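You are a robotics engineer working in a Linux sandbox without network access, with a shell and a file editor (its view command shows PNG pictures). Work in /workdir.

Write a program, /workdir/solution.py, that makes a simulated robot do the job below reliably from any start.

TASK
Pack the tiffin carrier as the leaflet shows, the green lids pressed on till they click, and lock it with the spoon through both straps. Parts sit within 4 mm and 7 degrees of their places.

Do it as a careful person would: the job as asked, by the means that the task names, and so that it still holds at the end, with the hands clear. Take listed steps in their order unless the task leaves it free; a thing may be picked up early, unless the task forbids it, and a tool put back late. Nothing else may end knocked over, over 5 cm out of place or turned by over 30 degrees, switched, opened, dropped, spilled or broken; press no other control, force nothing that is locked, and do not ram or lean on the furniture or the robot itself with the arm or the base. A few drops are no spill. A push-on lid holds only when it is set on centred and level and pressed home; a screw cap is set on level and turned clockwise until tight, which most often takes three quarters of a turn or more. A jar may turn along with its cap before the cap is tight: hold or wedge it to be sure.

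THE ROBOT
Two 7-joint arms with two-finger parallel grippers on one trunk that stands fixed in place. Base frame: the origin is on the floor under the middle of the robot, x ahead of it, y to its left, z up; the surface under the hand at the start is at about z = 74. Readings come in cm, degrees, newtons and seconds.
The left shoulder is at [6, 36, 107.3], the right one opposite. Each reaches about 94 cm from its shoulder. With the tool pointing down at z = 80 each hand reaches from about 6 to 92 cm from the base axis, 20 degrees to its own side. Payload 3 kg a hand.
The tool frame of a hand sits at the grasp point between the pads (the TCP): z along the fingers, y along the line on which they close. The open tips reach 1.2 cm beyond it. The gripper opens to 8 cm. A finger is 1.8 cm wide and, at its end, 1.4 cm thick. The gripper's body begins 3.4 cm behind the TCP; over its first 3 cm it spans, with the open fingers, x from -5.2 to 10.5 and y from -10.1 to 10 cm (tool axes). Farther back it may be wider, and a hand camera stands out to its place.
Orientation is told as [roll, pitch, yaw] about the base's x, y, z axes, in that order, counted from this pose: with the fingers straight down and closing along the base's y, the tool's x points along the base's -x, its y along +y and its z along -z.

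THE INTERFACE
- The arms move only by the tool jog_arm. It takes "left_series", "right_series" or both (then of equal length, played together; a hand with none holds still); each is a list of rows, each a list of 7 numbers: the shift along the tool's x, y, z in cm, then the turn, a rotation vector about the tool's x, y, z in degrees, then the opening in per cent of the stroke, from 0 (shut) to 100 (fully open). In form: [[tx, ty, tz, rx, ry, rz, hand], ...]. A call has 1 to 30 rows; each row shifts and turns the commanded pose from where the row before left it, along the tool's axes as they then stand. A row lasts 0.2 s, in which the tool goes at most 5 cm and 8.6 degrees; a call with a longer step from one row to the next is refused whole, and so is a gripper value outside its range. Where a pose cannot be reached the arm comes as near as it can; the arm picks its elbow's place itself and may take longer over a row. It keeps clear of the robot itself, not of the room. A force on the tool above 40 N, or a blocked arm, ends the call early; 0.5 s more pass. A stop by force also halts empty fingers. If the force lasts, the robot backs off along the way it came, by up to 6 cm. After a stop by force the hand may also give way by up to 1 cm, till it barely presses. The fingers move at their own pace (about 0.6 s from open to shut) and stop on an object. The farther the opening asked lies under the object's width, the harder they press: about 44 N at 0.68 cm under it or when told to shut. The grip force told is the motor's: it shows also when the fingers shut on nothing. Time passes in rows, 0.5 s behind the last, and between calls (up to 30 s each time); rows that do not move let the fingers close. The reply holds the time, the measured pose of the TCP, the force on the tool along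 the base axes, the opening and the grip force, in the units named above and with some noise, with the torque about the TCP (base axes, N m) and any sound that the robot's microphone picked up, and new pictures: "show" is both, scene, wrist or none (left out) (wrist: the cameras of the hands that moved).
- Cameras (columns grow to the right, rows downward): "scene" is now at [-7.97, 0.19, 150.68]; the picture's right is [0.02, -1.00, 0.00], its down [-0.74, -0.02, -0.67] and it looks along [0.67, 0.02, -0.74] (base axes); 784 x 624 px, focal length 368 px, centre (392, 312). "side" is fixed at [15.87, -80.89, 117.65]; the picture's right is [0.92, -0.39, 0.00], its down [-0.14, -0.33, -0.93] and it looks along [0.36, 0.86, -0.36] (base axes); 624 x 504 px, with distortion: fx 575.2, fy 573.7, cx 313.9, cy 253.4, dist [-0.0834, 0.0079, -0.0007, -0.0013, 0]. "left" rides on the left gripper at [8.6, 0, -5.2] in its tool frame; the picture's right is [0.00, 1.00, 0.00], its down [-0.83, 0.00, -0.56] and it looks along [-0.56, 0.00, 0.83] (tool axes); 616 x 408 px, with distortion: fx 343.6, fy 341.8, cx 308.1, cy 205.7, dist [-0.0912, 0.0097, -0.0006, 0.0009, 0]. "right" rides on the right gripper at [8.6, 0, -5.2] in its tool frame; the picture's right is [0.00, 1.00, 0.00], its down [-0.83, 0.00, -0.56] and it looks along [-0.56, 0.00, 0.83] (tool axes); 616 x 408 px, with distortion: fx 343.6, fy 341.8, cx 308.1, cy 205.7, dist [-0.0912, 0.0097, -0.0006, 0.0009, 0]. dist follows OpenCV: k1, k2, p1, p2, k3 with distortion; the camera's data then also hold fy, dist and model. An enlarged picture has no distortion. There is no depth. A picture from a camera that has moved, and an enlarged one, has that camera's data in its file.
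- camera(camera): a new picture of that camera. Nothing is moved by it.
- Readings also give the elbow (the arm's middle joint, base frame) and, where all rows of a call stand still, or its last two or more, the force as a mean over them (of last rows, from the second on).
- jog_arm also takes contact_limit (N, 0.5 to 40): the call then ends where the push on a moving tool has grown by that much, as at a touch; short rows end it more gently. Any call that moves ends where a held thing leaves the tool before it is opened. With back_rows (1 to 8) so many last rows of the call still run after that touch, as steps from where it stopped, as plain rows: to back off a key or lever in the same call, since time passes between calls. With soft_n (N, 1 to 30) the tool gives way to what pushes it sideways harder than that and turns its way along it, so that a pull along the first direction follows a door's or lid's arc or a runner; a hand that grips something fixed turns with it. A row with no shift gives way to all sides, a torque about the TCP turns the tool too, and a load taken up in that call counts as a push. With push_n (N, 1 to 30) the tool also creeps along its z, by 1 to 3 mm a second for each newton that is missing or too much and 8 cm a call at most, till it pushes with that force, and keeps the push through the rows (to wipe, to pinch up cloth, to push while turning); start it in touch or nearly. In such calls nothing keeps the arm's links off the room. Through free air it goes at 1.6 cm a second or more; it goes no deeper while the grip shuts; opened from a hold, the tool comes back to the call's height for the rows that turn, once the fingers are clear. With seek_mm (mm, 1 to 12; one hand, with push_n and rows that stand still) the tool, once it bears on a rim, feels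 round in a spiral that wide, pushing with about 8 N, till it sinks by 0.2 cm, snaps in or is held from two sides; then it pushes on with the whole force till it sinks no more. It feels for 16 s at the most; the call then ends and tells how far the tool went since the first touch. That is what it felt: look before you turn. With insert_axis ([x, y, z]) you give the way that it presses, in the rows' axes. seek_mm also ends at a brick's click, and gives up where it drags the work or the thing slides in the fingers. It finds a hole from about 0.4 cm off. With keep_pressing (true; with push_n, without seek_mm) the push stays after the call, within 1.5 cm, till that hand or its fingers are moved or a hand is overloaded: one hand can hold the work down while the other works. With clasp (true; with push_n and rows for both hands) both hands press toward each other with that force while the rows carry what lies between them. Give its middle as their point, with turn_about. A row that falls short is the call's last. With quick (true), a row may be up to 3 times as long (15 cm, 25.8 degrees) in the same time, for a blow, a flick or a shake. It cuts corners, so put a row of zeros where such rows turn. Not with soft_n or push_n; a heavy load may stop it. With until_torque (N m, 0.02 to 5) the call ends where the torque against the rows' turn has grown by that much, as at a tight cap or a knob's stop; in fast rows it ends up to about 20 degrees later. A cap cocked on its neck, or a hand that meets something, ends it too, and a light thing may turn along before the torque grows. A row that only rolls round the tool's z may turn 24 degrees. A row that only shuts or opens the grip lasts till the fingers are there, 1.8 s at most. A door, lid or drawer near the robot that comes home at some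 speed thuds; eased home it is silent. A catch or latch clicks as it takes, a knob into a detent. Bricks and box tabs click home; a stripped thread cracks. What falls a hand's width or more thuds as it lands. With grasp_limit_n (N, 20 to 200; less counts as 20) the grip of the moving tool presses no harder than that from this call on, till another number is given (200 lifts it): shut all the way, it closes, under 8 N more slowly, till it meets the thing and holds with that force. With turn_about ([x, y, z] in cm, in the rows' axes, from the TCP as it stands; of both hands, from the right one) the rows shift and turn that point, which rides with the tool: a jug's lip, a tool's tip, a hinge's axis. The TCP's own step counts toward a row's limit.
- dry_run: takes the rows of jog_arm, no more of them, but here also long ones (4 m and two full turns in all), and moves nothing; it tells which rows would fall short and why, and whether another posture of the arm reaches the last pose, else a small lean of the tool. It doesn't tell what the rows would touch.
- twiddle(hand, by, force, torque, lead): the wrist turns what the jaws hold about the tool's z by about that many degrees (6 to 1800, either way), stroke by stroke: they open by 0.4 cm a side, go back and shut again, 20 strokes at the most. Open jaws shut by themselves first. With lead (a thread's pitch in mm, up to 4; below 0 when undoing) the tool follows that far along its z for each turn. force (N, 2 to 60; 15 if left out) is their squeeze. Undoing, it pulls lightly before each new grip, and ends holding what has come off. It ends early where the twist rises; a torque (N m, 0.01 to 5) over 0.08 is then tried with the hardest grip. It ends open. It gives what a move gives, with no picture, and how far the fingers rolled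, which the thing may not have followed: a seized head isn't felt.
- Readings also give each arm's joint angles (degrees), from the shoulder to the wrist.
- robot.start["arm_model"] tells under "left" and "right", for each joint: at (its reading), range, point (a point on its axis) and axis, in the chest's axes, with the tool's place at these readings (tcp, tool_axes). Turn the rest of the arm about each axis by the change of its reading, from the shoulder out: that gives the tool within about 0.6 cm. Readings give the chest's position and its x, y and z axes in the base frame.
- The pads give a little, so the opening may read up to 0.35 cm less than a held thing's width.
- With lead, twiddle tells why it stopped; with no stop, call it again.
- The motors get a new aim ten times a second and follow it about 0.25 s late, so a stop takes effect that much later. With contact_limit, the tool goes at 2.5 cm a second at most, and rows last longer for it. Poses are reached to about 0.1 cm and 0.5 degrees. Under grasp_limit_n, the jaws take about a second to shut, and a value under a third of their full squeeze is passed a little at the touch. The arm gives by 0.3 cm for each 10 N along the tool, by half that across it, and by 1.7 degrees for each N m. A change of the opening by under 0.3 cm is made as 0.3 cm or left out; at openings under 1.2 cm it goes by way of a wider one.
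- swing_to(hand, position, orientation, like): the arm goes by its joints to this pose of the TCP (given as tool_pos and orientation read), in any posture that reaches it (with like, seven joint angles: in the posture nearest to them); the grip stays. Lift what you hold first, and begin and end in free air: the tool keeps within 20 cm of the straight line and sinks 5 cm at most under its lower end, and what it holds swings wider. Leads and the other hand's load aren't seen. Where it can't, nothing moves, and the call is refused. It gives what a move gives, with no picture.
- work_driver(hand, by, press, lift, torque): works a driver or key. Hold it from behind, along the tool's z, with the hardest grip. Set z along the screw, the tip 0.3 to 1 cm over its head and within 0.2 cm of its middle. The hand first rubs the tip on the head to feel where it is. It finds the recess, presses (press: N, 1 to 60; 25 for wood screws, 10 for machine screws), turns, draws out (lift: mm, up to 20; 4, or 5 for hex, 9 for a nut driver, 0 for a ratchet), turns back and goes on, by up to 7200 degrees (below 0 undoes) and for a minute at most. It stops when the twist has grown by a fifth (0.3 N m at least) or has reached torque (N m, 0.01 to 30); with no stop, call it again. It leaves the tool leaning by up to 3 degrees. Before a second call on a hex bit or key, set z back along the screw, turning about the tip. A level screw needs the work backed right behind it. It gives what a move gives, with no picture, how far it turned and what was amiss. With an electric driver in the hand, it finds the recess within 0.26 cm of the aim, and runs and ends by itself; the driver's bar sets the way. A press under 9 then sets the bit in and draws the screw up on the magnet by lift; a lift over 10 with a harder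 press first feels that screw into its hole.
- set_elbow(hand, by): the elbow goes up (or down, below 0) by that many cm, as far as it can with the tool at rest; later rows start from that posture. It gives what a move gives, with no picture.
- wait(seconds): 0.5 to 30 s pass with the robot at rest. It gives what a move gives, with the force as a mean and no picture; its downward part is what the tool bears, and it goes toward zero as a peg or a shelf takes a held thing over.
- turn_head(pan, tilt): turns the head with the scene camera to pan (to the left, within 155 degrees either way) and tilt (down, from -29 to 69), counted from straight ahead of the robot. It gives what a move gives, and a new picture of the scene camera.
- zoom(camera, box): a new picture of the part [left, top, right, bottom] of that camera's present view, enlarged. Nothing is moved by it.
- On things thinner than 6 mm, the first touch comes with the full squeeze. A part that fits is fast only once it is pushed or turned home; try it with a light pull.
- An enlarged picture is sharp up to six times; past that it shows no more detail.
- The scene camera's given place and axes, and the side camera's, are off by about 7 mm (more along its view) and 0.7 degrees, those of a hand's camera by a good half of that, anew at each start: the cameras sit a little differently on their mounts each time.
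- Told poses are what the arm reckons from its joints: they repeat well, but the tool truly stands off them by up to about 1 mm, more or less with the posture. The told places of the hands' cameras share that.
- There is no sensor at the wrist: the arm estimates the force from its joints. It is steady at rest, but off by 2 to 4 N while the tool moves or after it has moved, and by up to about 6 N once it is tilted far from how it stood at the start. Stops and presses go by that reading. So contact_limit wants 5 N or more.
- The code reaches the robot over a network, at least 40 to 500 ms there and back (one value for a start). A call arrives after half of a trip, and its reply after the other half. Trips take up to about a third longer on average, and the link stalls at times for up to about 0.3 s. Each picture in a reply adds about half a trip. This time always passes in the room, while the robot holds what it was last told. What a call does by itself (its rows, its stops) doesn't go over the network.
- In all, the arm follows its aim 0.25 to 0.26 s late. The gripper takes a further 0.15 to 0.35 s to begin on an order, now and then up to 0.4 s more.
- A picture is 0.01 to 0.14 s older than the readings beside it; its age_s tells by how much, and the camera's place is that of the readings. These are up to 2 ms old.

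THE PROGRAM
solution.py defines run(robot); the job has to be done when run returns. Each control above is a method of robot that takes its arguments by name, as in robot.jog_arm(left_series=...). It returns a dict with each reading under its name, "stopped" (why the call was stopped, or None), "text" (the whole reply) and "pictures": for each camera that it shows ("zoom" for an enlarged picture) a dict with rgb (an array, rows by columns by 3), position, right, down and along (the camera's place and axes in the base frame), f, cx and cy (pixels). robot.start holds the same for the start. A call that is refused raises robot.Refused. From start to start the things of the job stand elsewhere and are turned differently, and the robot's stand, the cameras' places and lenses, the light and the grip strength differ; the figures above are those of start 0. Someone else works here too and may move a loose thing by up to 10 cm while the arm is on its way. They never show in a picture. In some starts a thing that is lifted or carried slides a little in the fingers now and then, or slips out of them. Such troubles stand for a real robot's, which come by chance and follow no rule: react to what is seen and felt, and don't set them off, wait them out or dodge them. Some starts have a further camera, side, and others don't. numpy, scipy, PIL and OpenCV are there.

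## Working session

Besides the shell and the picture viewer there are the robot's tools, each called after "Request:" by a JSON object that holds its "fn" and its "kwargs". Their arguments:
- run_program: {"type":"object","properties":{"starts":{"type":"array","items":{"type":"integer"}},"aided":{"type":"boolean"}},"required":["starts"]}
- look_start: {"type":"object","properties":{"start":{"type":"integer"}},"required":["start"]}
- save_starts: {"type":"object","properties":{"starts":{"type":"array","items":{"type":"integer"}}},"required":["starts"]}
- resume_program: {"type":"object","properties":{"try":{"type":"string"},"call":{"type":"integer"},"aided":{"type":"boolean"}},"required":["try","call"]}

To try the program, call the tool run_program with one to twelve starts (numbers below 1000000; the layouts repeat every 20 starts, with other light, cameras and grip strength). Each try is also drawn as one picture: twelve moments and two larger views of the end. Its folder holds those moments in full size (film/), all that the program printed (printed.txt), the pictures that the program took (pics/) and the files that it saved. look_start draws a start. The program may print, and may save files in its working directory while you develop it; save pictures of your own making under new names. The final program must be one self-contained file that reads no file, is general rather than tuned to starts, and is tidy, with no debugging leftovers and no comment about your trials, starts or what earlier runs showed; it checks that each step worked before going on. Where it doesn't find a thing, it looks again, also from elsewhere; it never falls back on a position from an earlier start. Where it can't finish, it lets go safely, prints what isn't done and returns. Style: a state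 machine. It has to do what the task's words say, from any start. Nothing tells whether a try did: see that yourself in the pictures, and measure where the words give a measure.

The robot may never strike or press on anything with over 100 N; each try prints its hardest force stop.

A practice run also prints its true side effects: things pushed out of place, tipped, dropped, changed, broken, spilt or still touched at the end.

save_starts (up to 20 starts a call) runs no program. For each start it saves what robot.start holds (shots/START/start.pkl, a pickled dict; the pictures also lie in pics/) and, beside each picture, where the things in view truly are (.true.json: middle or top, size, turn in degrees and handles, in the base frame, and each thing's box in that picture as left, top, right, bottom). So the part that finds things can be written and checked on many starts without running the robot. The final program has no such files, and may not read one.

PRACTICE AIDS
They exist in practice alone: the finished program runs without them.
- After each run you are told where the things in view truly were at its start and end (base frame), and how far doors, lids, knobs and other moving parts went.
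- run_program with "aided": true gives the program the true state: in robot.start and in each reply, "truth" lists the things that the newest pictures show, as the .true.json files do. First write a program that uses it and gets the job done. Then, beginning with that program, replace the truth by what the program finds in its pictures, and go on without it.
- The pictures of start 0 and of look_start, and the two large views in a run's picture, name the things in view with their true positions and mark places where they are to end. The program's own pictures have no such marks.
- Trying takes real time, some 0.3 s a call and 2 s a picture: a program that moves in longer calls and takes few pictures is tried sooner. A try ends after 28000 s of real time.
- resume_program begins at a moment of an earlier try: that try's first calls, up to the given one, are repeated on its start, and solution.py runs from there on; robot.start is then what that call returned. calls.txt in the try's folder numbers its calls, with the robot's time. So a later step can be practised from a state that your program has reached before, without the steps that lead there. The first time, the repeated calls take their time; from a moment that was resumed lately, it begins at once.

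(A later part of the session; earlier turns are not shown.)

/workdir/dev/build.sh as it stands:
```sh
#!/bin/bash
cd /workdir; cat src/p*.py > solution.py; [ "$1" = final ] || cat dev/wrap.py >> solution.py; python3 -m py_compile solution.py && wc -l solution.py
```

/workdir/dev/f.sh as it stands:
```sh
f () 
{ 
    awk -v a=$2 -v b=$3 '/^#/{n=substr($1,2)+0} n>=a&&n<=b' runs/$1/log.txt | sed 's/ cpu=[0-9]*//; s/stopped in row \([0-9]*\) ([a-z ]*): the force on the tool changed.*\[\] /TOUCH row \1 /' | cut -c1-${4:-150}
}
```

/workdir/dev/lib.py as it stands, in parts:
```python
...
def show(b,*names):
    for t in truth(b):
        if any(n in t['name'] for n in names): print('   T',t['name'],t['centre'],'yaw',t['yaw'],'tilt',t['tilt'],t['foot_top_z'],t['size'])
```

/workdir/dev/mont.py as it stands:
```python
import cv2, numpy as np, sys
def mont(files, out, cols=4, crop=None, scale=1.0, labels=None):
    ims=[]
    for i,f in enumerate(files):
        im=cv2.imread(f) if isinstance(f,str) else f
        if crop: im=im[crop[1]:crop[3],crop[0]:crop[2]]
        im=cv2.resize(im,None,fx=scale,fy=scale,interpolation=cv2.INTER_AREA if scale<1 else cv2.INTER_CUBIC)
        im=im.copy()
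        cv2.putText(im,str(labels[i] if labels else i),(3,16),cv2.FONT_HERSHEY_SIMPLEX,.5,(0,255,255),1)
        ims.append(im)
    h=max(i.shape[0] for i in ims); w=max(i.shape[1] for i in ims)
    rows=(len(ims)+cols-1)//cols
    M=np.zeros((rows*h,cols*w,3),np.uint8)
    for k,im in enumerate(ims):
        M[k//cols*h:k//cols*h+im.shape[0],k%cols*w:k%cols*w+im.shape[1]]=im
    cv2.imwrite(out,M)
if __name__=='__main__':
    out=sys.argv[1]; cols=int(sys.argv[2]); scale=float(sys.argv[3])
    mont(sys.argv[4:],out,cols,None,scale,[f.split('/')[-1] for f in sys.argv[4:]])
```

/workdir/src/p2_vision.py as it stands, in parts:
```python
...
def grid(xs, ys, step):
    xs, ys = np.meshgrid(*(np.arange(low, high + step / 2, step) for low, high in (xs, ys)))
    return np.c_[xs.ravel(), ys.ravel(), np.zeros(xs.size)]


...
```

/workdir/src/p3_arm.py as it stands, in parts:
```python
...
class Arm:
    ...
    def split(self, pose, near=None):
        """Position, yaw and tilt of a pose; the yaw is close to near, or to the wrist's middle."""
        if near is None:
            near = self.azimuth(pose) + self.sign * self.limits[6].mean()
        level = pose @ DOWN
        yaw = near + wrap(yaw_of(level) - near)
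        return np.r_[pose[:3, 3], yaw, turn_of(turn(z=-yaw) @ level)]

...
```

View /workdir/runs/032_start108/film.png

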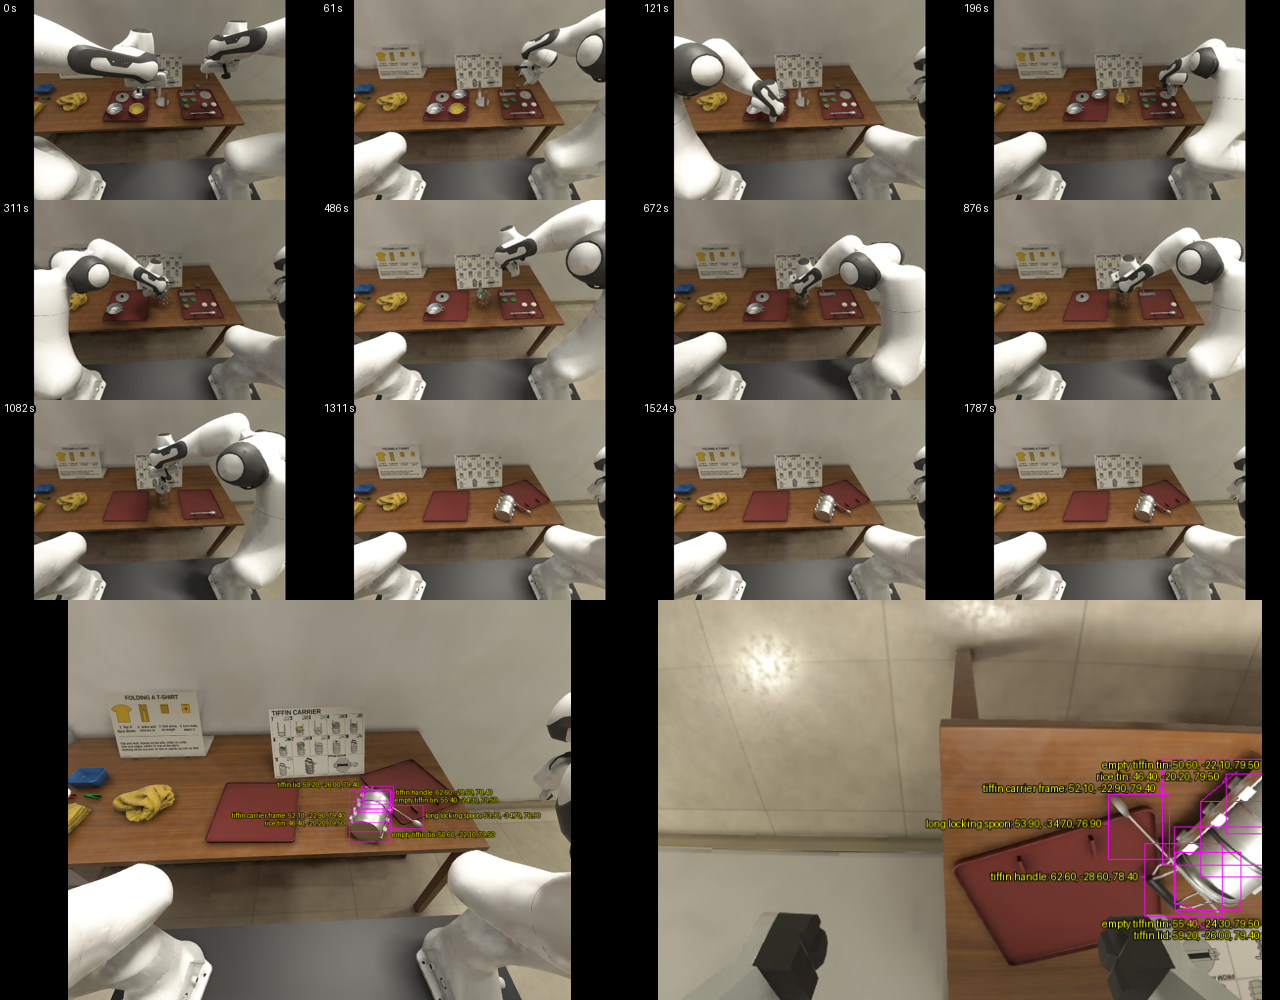

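```bash
cd /workdir && ls runs/032_start108 runs/032_start108/film; ls runs/032_start108/pics | wc -l; sed -n '1,3p' runs/032_start108/calls.txt | cut -c1-300; awk 'NR>=560' runs/032_start108/calls.txt | cut -c1-140 | head -20
```

```text
runs/032_start108:
calls.txt
film
film.png
pics
printed.txt
solution.py

runs/032_start108/film:
00_0s.png
01_61s.png
02_121s.png
03_196s.png
04_311s.png
05_486s.png
06_672s.png
07_876s.png
08_1082s.png
09_1311s.png
10_1524s.png
11_1787s.png
432
1 3.2 s swing_to
2 5.7 s swing_to
3 6.0 s camera
560 1147.5 s jog_arm
561 1149.7 s jog_arm
562 1151.1 s jog_arm
563 1152.6 s jog_arm
564 1154.0 s jog_arm
565 1157.4 s swing_to
566 1157.7 s zoom
567 1158.3 s camera
568 1162.9 s jog_arm
569 1164.4 s jog_arm
570 1165.8 s jog_arm
571 1166.1 s zoom
572 1166.8 s camera
573 1171.2 s jog_arm
574 1172.6 s jog_arm
575 1174.0 s jog_arm
576 1174.3 s zoom
577 1175.0 s camera
578 1179.2 s jog_arm
579 1180.6 s jog_arm
```

```bash
cd /workdir && awk 'NR>=535 && NR<=650{printf "%s:%s:%s ", $1,$2,substr($4,1,3)}' runs/032_start108/calls.txt; echo; ls runs/032_start108/pics | grep png | sed -n '100,135p' | tr '\n' ' '; cat runs/032_start108/pics/$(ls runs/032_start108/pics | grep json | sed -n 110p); cat dev/show.py | head -40
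```

```text
535:1095.3:jog 536:1098.0:jog 537:1099.9:jog 538:1102.7:jog 539:1103.9:swi 540:1104.2:cam 541:1108.0:swi 542:1108.3:cam 543:1111.7:jog 544:1115.8:swi 545:1116.2:cam 546:1118.5:swi 547:1121.3:jog 548:1121.7:cam 549:1124.2:jog 550:1125.7:jog 551:1127.1:jog 552:1129.3:jog 553:1131.6:jog 554:1133.4:jog 555:1135.9:jog 556:1139.0:jog 557:1142.7:jog 558:1144.4:set 559:1144.8:cam 560:1147.5:jog 561:1149.7:jog 562:1151.1:jog 563:1152.6:jog 564:1154.0:jog 565:1157.4:swi 566:1157.7:zoo 567:1158.3:cam 568:1162.9:jog 569:1164.4:jog 570:1165.8:jog 571:1166.1:zoo 572:1166.8:cam 573:1171.2:jog 574:1172.6:jog 575:1174.0:jog 576:1174.3:zoo 577:1175.0:cam 578:1179.2:jog 579:1180.6:jog 580:1182.0:jog 581:1184.2:jog 582:1186.5:jog 583:1187.0:zoo 584:1189.7:jog 585:1191.2:jog 586:1191.8:zoo 587:1192.4:cam 588:1196.4:jog 589:1197.8:jog 590:1199.2:jog 591:1199.6:zoo 592:1200.2:cam 593:1204.3:jog 594:1205.7:jog 595:1207.2:jog 596:1207.5:zoo 597:1208.2:cam 598:1212.7:jog 599:1214.2:jog 600:1215.6:jog 601:1217.8:jog 602:1220.3:jog 603:1220.6:zoo 604:1223.4:jog 605:1224.8:jog 606:1226.3:jog 607:1227.7:jog 608:1228.3:zoo 609:1228.9:cam 610:1233.1:jog 611:1234.5:jog 612:1236.0:jog 613:1236.3:zoo 614:1236.9:cam 615:1240.9:jog 616:1242.3:jog 617:1243.8:jog 618:1246.0:jog 619:1248.5:jog 620:1248.8:zoo 621:1254.7:jog 622:1257.2:jog 623:1257.6:zoo 624:1264.3:jog 625:1265.8:jog 626:1267.2:jog 627:1268.6:jog 628:1269.3:zoo 629:1270.0:cam 630:1276.0:swi 631:1278.0:jog 632:1281.2:jog 633:1284.3:jog 634:1287.6:jog 635:1289.6:jog 636:1294.2:jog 637:1297.6:swi 638:1299.1:jog 639:1299.5:cam 640:1301.9:jog 641:1304.6:swi 642:1306.0:jog 643:1306.4:cam 644:1308.8:jog 645:1310.9:swi 646:1311.3:cam 647:1311.8:zoo 648:1312.4:zoo 649:1312.9:zoo 650:1317.9:swi 
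561_left.png 565_right.png 568_right.png 578_right.png 582_right.png 593_right.png 595_right.png 598_right.png 601_right.png 613_right.png 620_zoom.png 621_right.png 625_zoom.png 626_right.png 630_zoom.png 631_right.png 637_zoom.png 640_zoom.png 641_right.png 646_zoom.png 647_right.png 651_zoom.png 652_right.png 658_zoom.png 663_zoom.png 664_right.png 668_zoom.png 669_right.png 675_zoom.png 678_zoom.png 684_zoom.png 685_right.png 695_right.png 699_right.png 702_scene.png 703_zoom.png {"position": [44.72, 22.82, 103.4], "right": [0.9563, 0.2924, 0.0013], "down": [0.0968, -0.3208, 0.9422], "along": [0.2759, -0.9009, -0.3351], "f": 668.0, "cx": 308.6, "cy": 220.8, "age_s": 0.02}# usage: show.py run scale pic[:thing] ...  -> /tmp/show.png, draws recorded fits on the pictures
import sys; sys.path.insert(0,'/workdir/dev')
from vis import *
run='/workdir/runs/'+sys.argv[1]; scale=float(sys.argv[2]); R=fits(run); ims=[]
for a in sys.argv[3:]:
    name,_,which=a.partition(':')
    recs=[(r,i) for r in R for i,v in enumerate(r['views']) if v[0]==name and which in r['thing'][0]]
    if not recs or which=='raw':
        im=cv2.imread(picfile(run,name)); ims.append(cv2.resize(im,None,fx=scale,fy=scale,interpolation=cv2.INTER_CUBIC)); continue
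    r,i=recs[-1]; v=views_of(run,r)[i]; things=[unpack(q['thing']) for q,_ in recs]
    others=[unpack(o) for o in r['others'] if not any(o[0]==t.name and np.linalg.norm(o[1][:3,3]-t.pose[:3,3])<2 for t in things)]
    v.hiders=[h for h in v.hiders if not any(h.name==t.name and np.linalg.norm(h.pose[:3,3]-t.pose[:3,3])<2 for t in things)]
    ims.append(draw(v,things,scale,others,crop=40 if which else None))
for k,im in enumerate(ims): cv2.imwrite('/tmp/s%d.png'%k,im)
H=max(i.shape[0] for i in ims); W=max(i.shape[1] for i in ims); cols=min(len(ims),max(1,1500//W)); rows=-(-len(ims)//cols)
M=np.zeros((H*rows,W*cols,3),np.uint8)
for k,im in enumerate(ims): M[k//cols*H:k//cols*H+im.shape[0],k%cols*W:k%cols*W+im.shape[1]]=im
cv2.imwrite('/tmp/show.png',M); print(M.shape)
```

```bash
cd /workdir && python3 - <<'E'
import cv2,numpy as np
n='620_zoom 621_right 630_zoom 631_right 637_zoom 640_zoom 651_zoom 658_zoom 668_zoom 675_zoom 678_zoom 684_zoom'.split()
ims=[]
for a in n:
    im=cv2.imread(f'runs/032_start108/pics/{a}.png'); im=cv2.resize(im,(500,331)); cv2.putText(im,a,(5,20),0,0.7,(0,255,255),2); ims.append(im)
cv2.imwrite('/tmp/show.png',np.vstack([np.hstack(ims[i:i+3]) for i in range(0,12,3)]))
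E
dev/build.sh
```

```text
2091 solution.py
```

View /tmp/show.png

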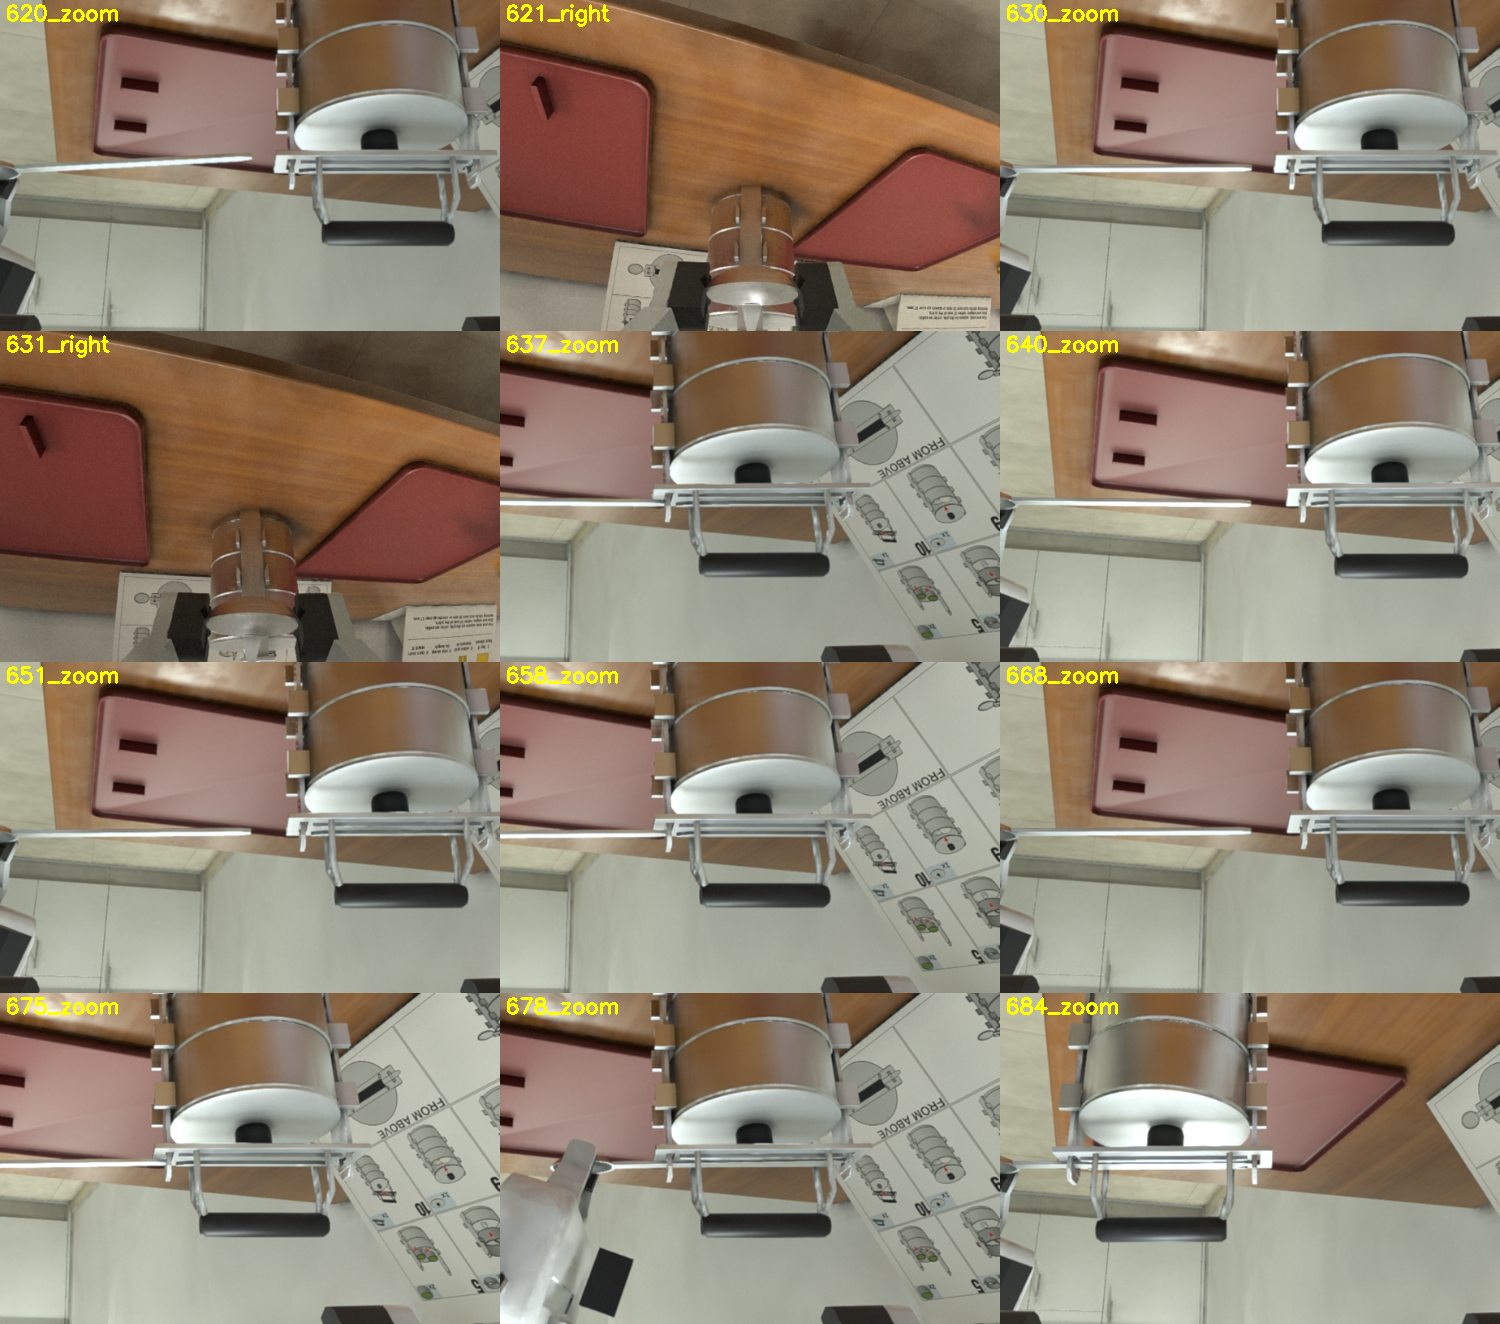

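```bash
cd /workdir && python3 - <<'E'
import cv2,numpy as np
n=[('630_zoom',330,205),('637_zoom',200,205),('640_zoom',330,205),('651_zoom',330,205),('658_zoom',200,205),('668_zoom',330,205),('675_zoom',200,205),('678_zoom',200,205),('678_zoom',420,205)]
ims=[]
for a,x,y in n:
    im=cv2.imread(f'runs/032_start108/pics/{a}.png')[y-35:y+35,x-50:x+50]; im=cv2.resize(im,None,fx=5,fy=5,interpolation=cv2.INTER_CUBIC); cv2.putText(im,a,(5,20),0,0.7,(0,255,255),2); ims.append(im)
cv2.imwrite('/tmp/show.png',np.vstack([np.hstack(ims[i:i+3]) for i in range(0,9,3)]))
E
```

```text
(no output)
```

View /tmp/show.png

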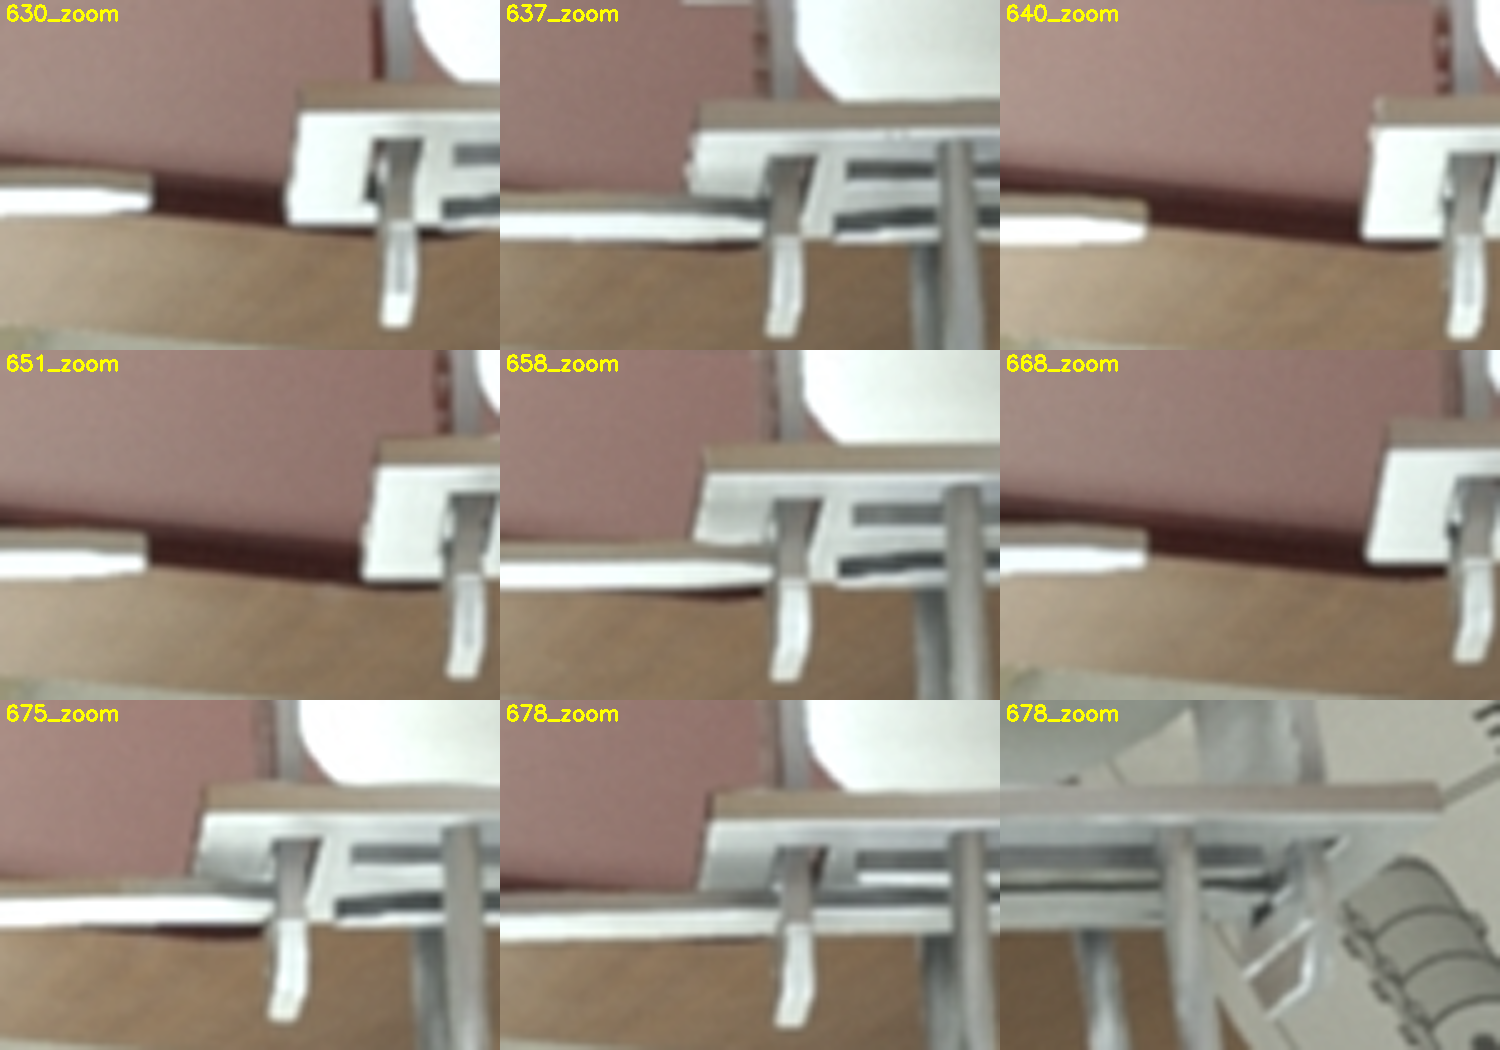

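Request:
{"fn": "run_program", "kwargs": {"starts": [108,110], "aided": true}}

```text
start 108: the program ran to its end; ended at 695 s after 391 calls; force stops 0; side effects: none; picture: runs/033_start108/film.png
truly, at the start (base frame, cm): tiffin carrier frame middle [62.3, -6.0, 83.3], turned 21.0 degrees; rice tin middle [52.2, 14.0, 77.0], turned -92.0 degrees; small inner plate middle [69.0, -44.5, 75.2], turned -90.0 degrees; empty tiffin tin middle [52.9, 30.4, 77.0], turned -92.0 degrees; empty tiffin tin middle [67.7, 13.3, 77.0], turned -92.0 degrees; tiffin lid middle [68.9, 28.1, 75.6], turned 6.0 degrees; tiffin handle middle [70.8, -28.9, 77.3], turned -90.0 degrees; long locking spoon middle [48.3, -35.8, 75.7], turned -90.0 degrees; chutney pot middle [55.3, -24.7, 75.7], turned -90.0 degrees; small white idli middle [56.8, -39.7, 75.5], turned -90.0 degrees; chutney pot middle [80.7, -40.8, 75.3], turned 10.0 degrees; small white idli middle [56.8, -47.2, 75.5], turned -90.0 degrees; green pot lid middle [63.1, -24.7, 74.9], turned -90.0 degrees; green pot lid middle [63.1, -32.2, 74.9], turned -90.0 degrees; lunch tray middle [59.8, -35.7, 74.9], turned -90.0 degrees; tin tray middle [60.3, 21.8, 74.7], turned -92.0 degrees
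truly, at the end (base frame, cm): tiffin carrier frame middle [62.3, -6.0, 83.3], turned 20.0 degrees; rice tin middle [62.3, -6.0, 77.0], turned -161.0 degrees; small inner plate middle [56.8, -18.9, 76.3], turned -76.0 degrees; empty tiffin tin middle [52.9, 30.4, 77.0], turned -92.0 degrees; empty tiffin tin middle [67.7, 13.3, 77.0], turned -92.0 degrees; tiffin lid middle [68.9, 28.1, 75.6], turned 6.0 degrees; tiffin handle middle [70.8, -28.9, 77.3], turned -90.0 degrees; long locking spoon middle [48.3, -35.8, 75.7], turned -90.0 degrees; chutney pot middle [55.3, -24.9, 75.7], turned -91.0 degrees; small white idli middle [56.8, -39.7, 75.5], turned -90.0 degrees; chutney pot middle [80.7, -40.8, 75.3], turned 10.0 degrees; small white idli middle [56.8, -47.2, 75.5], turned -90.0 degrees; green pot lid middle [63.1, -24.7, 74.9], turned -90.0 degrees; green pot lid middle [63.1, -32.2, 74.9], turned -90.0 degrees
The inner plate slipped out of the hand.
search inner plate #119; search inner plate #178; give_up inner plate #389; Not done: inner plate, empty tin, chutney pot, chutney pot, green lid, green lid, empty tin, idli, idli, tiffin lid, handle, spoon
t=695 cpu=55 calls=391

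start 110: the program ran to its end; ended at 1206 s after 617 calls; force stops 0; side effects: none; picture: runs/033_start110/film.png
truly, at the start (base frame, cm): tiffin carrier frame middle [50.5, -4.5, 83.3], turned -108.0 degrees; rice tin middle [37.0, 14.1, 77.0], turned -90.0 degrees; small inner plate middle [54.0, -39.5, 75.2], turned -90.0 degrees; empty tiffin tin middle [37.0, 30.5, 77.0], turned -90.0 degrees; empty tiffin tin middle [51.8, 17.2, 77.0], turned -94.0 degrees; tiffin lid middle [53.3, 32.9, 75.6], turned 110.0 degrees; tiffin handle middle [55.8, -23.9, 77.3], turned -90.0 degrees; long locking spoon middle [33.3, -30.8, 75.7], turned -90.0 degrees; chutney pot middle [40.3, -19.7, 75.7], turned -90.0 degrees; small white idli middle [41.8, -34.7, 75.5], turned -90.0 degrees; chutney pot middle [40.5, -25.6, 75.7], turned -171.0 degrees; small white idli middle [41.8, -42.2, 75.5], turned -90.0 degrees; green pot lid middle [48.1, -19.7, 74.9], turned -90.0 degrees; green pot lid middle [48.1, -27.2, 74.9], turned -90.0 degrees; lunch tray middle [44.8, -30.7, 74.9], turned -90.0 degrees; tiffin leaflet middle [76.5, -5.0, 87.3], turned -95.0 degrees
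truly, at the end (base frame, cm): tiffin carrier frame middle [50.5, -4.5, 83.3], turned -109.0 degrees; rice tin middle [50.5, -4.4, 77.0], turned -109.0 degrees; small inner plate middle [50.6, -4.5, 78.0], turned -18.0 degrees; empty tiffin tin middle [50.5, -4.4, 86.2], turned -109.0 degrees; empty tiffin tin middle [50.6, -4.4, 81.6], turned -109.0 degrees; tiffin lid middle [50.4, -4.4, 89.4], turned -40.0 degrees; tiffin handle middle [50.5, -4.4, 93.7], turned -109.0 degrees; long locking spoon middle [49.7, -6.6, 91.1], turned -109.0 degrees; chutney pot middle [51.4, -2.0, 80.9], turned -120.0 degrees; small white idli middle [51.2, -2.1, 85.3], turned 42.0 degrees; chutney pot middle [49.7, -6.9, 80.9], turned -69.0 degrees; small white idli middle [49.7, -6.8, 85.3], turned 71.0 degrees; green pot lid middle [49.7, -6.9, 82.2], turned 25.0 degrees; green pot lid middle [51.4, -2.0, 82.2], turned -63.0 degrees; yellow t-shirt middle [50.4, 71.7, 76.8], its own corners (two of the hem, then the upper outer ends) [[48.1, 66.6, 74.1], [42.6, 76.8, 74.2], [42.2, 76.1, 74.2], [55.1, 69.3, 74.1]], the middle of its top edge [56.2, 76.5, 74.5], 19% lying open
The inner plate slipped out of the hand.
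search inner plate #107; The carrier is packed and locked.
t=1206 cpu=100 calls=617
```

```bash
cd /workdir; wc -l solution.py; source dev/f.sh; f 033_start108 95 200 170 | head -70; cat dev/vis.py
```

```text
2091 solution.py
#98 t=212 CHOOSE inner plate
   plan right cost 2.4  lean -2 [69.0,-44.5,74.4] yaw -45 place [0.03,-0.02,3.2] 30
#98 t=212 APPROACH inner plate
   loc p26r inner plate L0.85 q0.85 n74 d [-2.49,2.87,0.05] -0.0 err[0.14,-0.03,0.0] 
   loc p26r chutney pot L0.75 q0.75 n73 d [0.13,0.07,-0.0] -0.0 err[0.03,-0.02,0.0] 
   loc p26r idli L0.65 q0.65 n23 d [0.15,-0.02,-0.0] 0.0 err[0.11,0.01,0.0] 
   loc p27r inner plate L0.93 q0.93 n230 d [-0.09,0.03,-0.01] -0.0 err[0.05,0.0,-0.01] 
#103 t=222 GRASP inner plate
   feel 0.05 miss 0.09 F [0.5, -1.1, 0.4]
   grip 0.0 1.63 45.0 F [0.4, -1.4, -0.2]
#109 t=233 LIFT inner plate
#110 t=236 CARRY inner plate
     #111 SLIDE inner plate carry [-0.1,0.0,0.9,0.0,-2.0] w 1.58 z 103
     #112 jog_arm stopped in row 8 (right hand): the held thing left the tool; the commanded pose is now the ['heard: thud'] F [0.0, -0.7, 0.5] [57.77, -17.54, 102.97]
     #112 SLIDE inner plate carry [2.5,-1.1,24.9,20.0,-43.1] w 0.0 z 103
#112 t=241 RECOVER inner plate
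   grip 2.4 2.4 0.0 F [0.0, -0.4, 0.9]
#114 t=244 INSPECT inner plate
   loc p28r carrier L0.68 q0.68 n737 d [0.16,0.1,-0.01] -0.0 err[0.08,-0.03,-0.02] yaw-0.6 
   loc p29r carrier L0.68 q0.68 n730 d [-0.12,-0.01,-0.0] 0.0 err[-0.03,-0.07,-0.02] yaw-0.6 
   free ['p28r', 'p29r'] inner plate L0.10 d [-0.27,-0.26,2.95] [8.0,-4.3,0.9] err[5.41,12.51,6.71] TILT20
#119 t=252 CHOOSE inner plate
#119 t=252 SEARCH inner plate
   find p30r inner plate [0.41,0.39,0.29,0.16]
   find p31r inner plate [0.38,0.26,0.24,0.13]
   find p33S inner plate [0.27,0.27,0.21,0.17]
   find p36r inner plate [0.16,0.15,0.14,0.09]
   find p37r inner plate [0.14,0.12,0.09,0.03]
   find p38r inner plate [0.34,0.32,0.28,0.26]
   find p39r inner plate [0.35,0.31,0.28,0.15]
   find p40l inner plate [0.36,0.19,0.09,0.07]
   find p41l inner plate [0.41,0.36,0.29,0.26]
   find p42l inner plate [0.43,0.27,0.23,0.14]
   find p43l inner plate [0.06]
   find p44l inner plate [0.23,0.17,0.09,0.0]
   find p45l inner plate [0.5,0.19,0.18,0.17]
#172 t=336 INSPECT inner plate
   loc p46r carrier L0.70 q0.70 n737 d [0.04,0.01,0.01] -0.1 err[0.07,-0.04,-0.02] yaw-0.6 
   loc p47r carrier L0.69 q0.69 n728 d [-0.1,0.05,0.0] -0.0 err[-0.04,-0.03,-0.02] yaw-0.6 
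   free ['p46r', 'p47r'] inner plate L0.10 d [-0.29,-0.25,2.9] [7.8,-4.7,0.7] err[5.39,12.54,6.63] TILT20
#178 t=346 CHOOSE inner plate
#178 t=346 SEARCH inner plate
   find p48r inner plate [0.4,0.29,0.17,0.1]
   find p49r inner plate [0.37,0.29,0.26,0.25]
   find p51S inner plate [0.27,0.26,0.21,0.17]
   find p54r inner plate [0.17,0.16,0.16,0.14]
   find p55r inner plate [0.15,0.13,0.09,0.03]
   find p56r inner plate [0.36,0.32,0.28,0.27]
   find p57r inner plate [0.32,0.31,0.3,0.27]
   find p58l inner plate [0.31,0.21,0.2,0.08]
   find p59l inner plate [0.35,0.25,0.2,0.16]
   find p60l inner plate [0.45,0.29,0.12,0.12]
   find p61l inner plate [0.07]
   find p62l inner plate [0.24,0.18,0.16,0.08]
   find p63l inner plate [0.36,0.19,0.13,0.1]
import pickle,glob,time,sys
import numpy as np, cv2
G={}
for f in sorted(glob.glob('/workdir/src/p*.py')): exec(compile(open(f).read(),f,'exec'),G)
globals().update({k:v for k,v in G.items() if not k.startswith('__')})
NAMES={'tin tray':'tin tray','lunch tray':'lunch tray','tiffin leaflet':'leaflet','tiffin carrier frame':'frame','rice tin':'rice tin','small inner plate':'inner plate','empty tiffin tin':'empty tin','tiffin lid':'tiffin lid','tiffin handle':'handle','long locking spoon':'spoon','chutney pot':'chutney pot','small white idli':'idli','green pot lid':'green lid'}
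def true_things(TT):
    out=[]
    for t in TT or []:
        if t['name'] not in NAMES: continue
        n=NAMES[t['name']]; z=t['foot_top_z'][0]
        p=upright((*t['centre'][:2],z),t['yaw'])
        if n=='spoon': p=p@shift(7.6,0,0)@turn(z=180)
        th=Thing(n,p); th.tilt=t['tilt']; out.append(th)
    return out
def draw(view,things,scale=1,others=(),crop=None):
    im=np.uint8(np.clip(view.rgb*200,0,255))[:,:,::-1].copy()
    im=cv2.resize(im,None,fx=scale,fy=scale,interpolation=cv2.INTER_CUBIC); allp=[]
    for t in things:
        m=Match(view,t,[o for o in [*things,*others] if o is not t],3)
        if not m.count: continue
        px=view.project(m.points)[0]; w=m.pull(np.zeros(m.count),1.2)[1]; allp.append(px)
        for p,k in zip(px,w):
            cv2.circle(im,tuple(np.int32(((p+.5)*scale-.5)*16)),14 if scale<2 else 20,(255,80,0) if k>.5 else (0,0,255),-1,cv2.LINE_AA,4)
        cv2.putText(im,'%.2f'%m.quality,tuple(np.int32(px.mean(0)*scale)),0,.5,(0,255,255),1)
    if crop and allp:
        p=np.vstack(allp)*scale; a=np.maximum(p.min(0)-crop,0).astype(int); b=(p.max(0)+crop).astype(int); im=im[a[1]:b[1],a[0]:b[0]]
    return im
sys.path.insert(0,'/workdir/dev')
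from mont import mont
def shots(run): return pickle.load(open(run+'/shots.pkl','rb'))
RUNS=sorted(f[:-10] for f in glob.glob('/workdir/runs/01[23]_*/shots.pkl'))
import json,re,os
from PIL import Image
def picfile(run,name):
    fs=[f for f in sorted(glob.glob(run+'/pics/*.png'),key=lambda f:int(os.path.basename(f).split('_')[0])) if not os.path.basename(f).startswith('000_')]
    return fs[int(re.search(r'\d+',name).group())-1]
def load_pic(f):
    p=json.load(open(f[:-4]+'.json')); p['rgb']=np.array(Image.open(f).convert('RGB')); return p
def unpack(t):
    n,p,parts=t
    sh=Stack([unpack(q) for q in parts]) if parts else {'finger':FINGER,'palm':PALM}.get(n)
    return Thing(n,p.copy(),sh)
def fits(run):
    out=[];f=open(run+'/fits.pkl','rb')
    while True:
        try: out.append(pickle.load(f))
        except Exception: return out
def views_of(run,rec): return [View(load_pic(picfile(run,n)),m,[unpack(h) for h in hs]) for n,m,hs in rec['views']]
```

```bash
cd /workdir && ls runs/033_start108/pics | grep png | sed -n '15,50p' | tr '\n' ' '; echo; ls runs/032_start110/pics | grep png | sed -n '68,110p' | tr '\n' ' '; cat runs/032_start110/printed.txt | tail -5 | cut -c1-200
```

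```text
043_right.png 048_right.png 052_scene.png 053_zoom.png 054_zoom.png 055_zoom.png 059_left.png 063_left.png 076_left.png 083_left.png 087_left.png 103_left.png 106_left.png 111_right.png 114_right.png 124_right.png 127_right.png 143_right.png 145_right.png 149_right.png 153_right.png 156_scene.png 157_zoom.png 158_zoom.png 159_zoom.png 162_right.png 166_right.png 171_right.png 175_right.png 181_left.png 185_left.png 190_left.png 194_left.png 198_left.png 203_left.png 207_right.png 
349_right.png 356_right.png 360_right.png 368_right.png 370_right.png 387_right.png 389_right.png 394_left.png 397_left.png 409_left.png 413_left.png 416_left.png 425_left.png 431_left.png 444_left.png 446_left.png 449_left.png 452_left.png 466_left.png 472_left.png 474_left.png 479_left.png 481_left.png 486_right.png 490_right.png 493_scene.png 494_zoom.png 495_zoom.png 496_zoom.png 499_right.png 503_right.png 507_right.png 511_right.png 516_left.png 520_left.png 525_left.png 529_left.png 533_left.png 537_left.png 540_left.png 542_left.png 546_right.png 550_right.png The empty tin slipped out of the hand.
The idli slipped out of the hand.
Not done: idli, idli, tiffin lid, handle, spoon
```

```bash
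cd /workdir && cat > dev/grid.py <<'E'
# usage: grid.py width cols run:pic ... -> /tmp/show.png
import sys,cv2,numpy as np,glob
w,cols=int(sys.argv[1]),int(sys.argv[2]); ims=[]
for a in sys.argv[3:]:
    r,p=a.split(':')[:2]; f=glob.glob(f'/workdir/runs/{r}/pics/{p}_*.png')[0]; im=cv2.imread(f)
    if a.count(':')>1:
        x,y,h=map(int,a.split(':')[2].split(',')); im=im[max(0,y-h):y+h,max(0,x-h*3//2):x+h*3//2]
    im=cv2.resize(im,(w,w*2//3),interpolation=cv2.INTER_CUBIC); cv2.putText(im,p,(5,20),0,0.7,(0,255,255),2); ims.append(im)
while len(ims)%cols: ims.append(ims[0]*0)
cv2.imwrite('/tmp/show.png',np.vstack([np.hstack(ims[i:i+cols]) for i in range(0,len(ims),cols)]))
E
A=033_start108; B=032_start110; python3 dev/grid.py 500 3 $A:149 $A:153 $A:145 $B:466 $B:472 $B:474 $B:479 $B:481 $B:486
```

```text
(no output)
```

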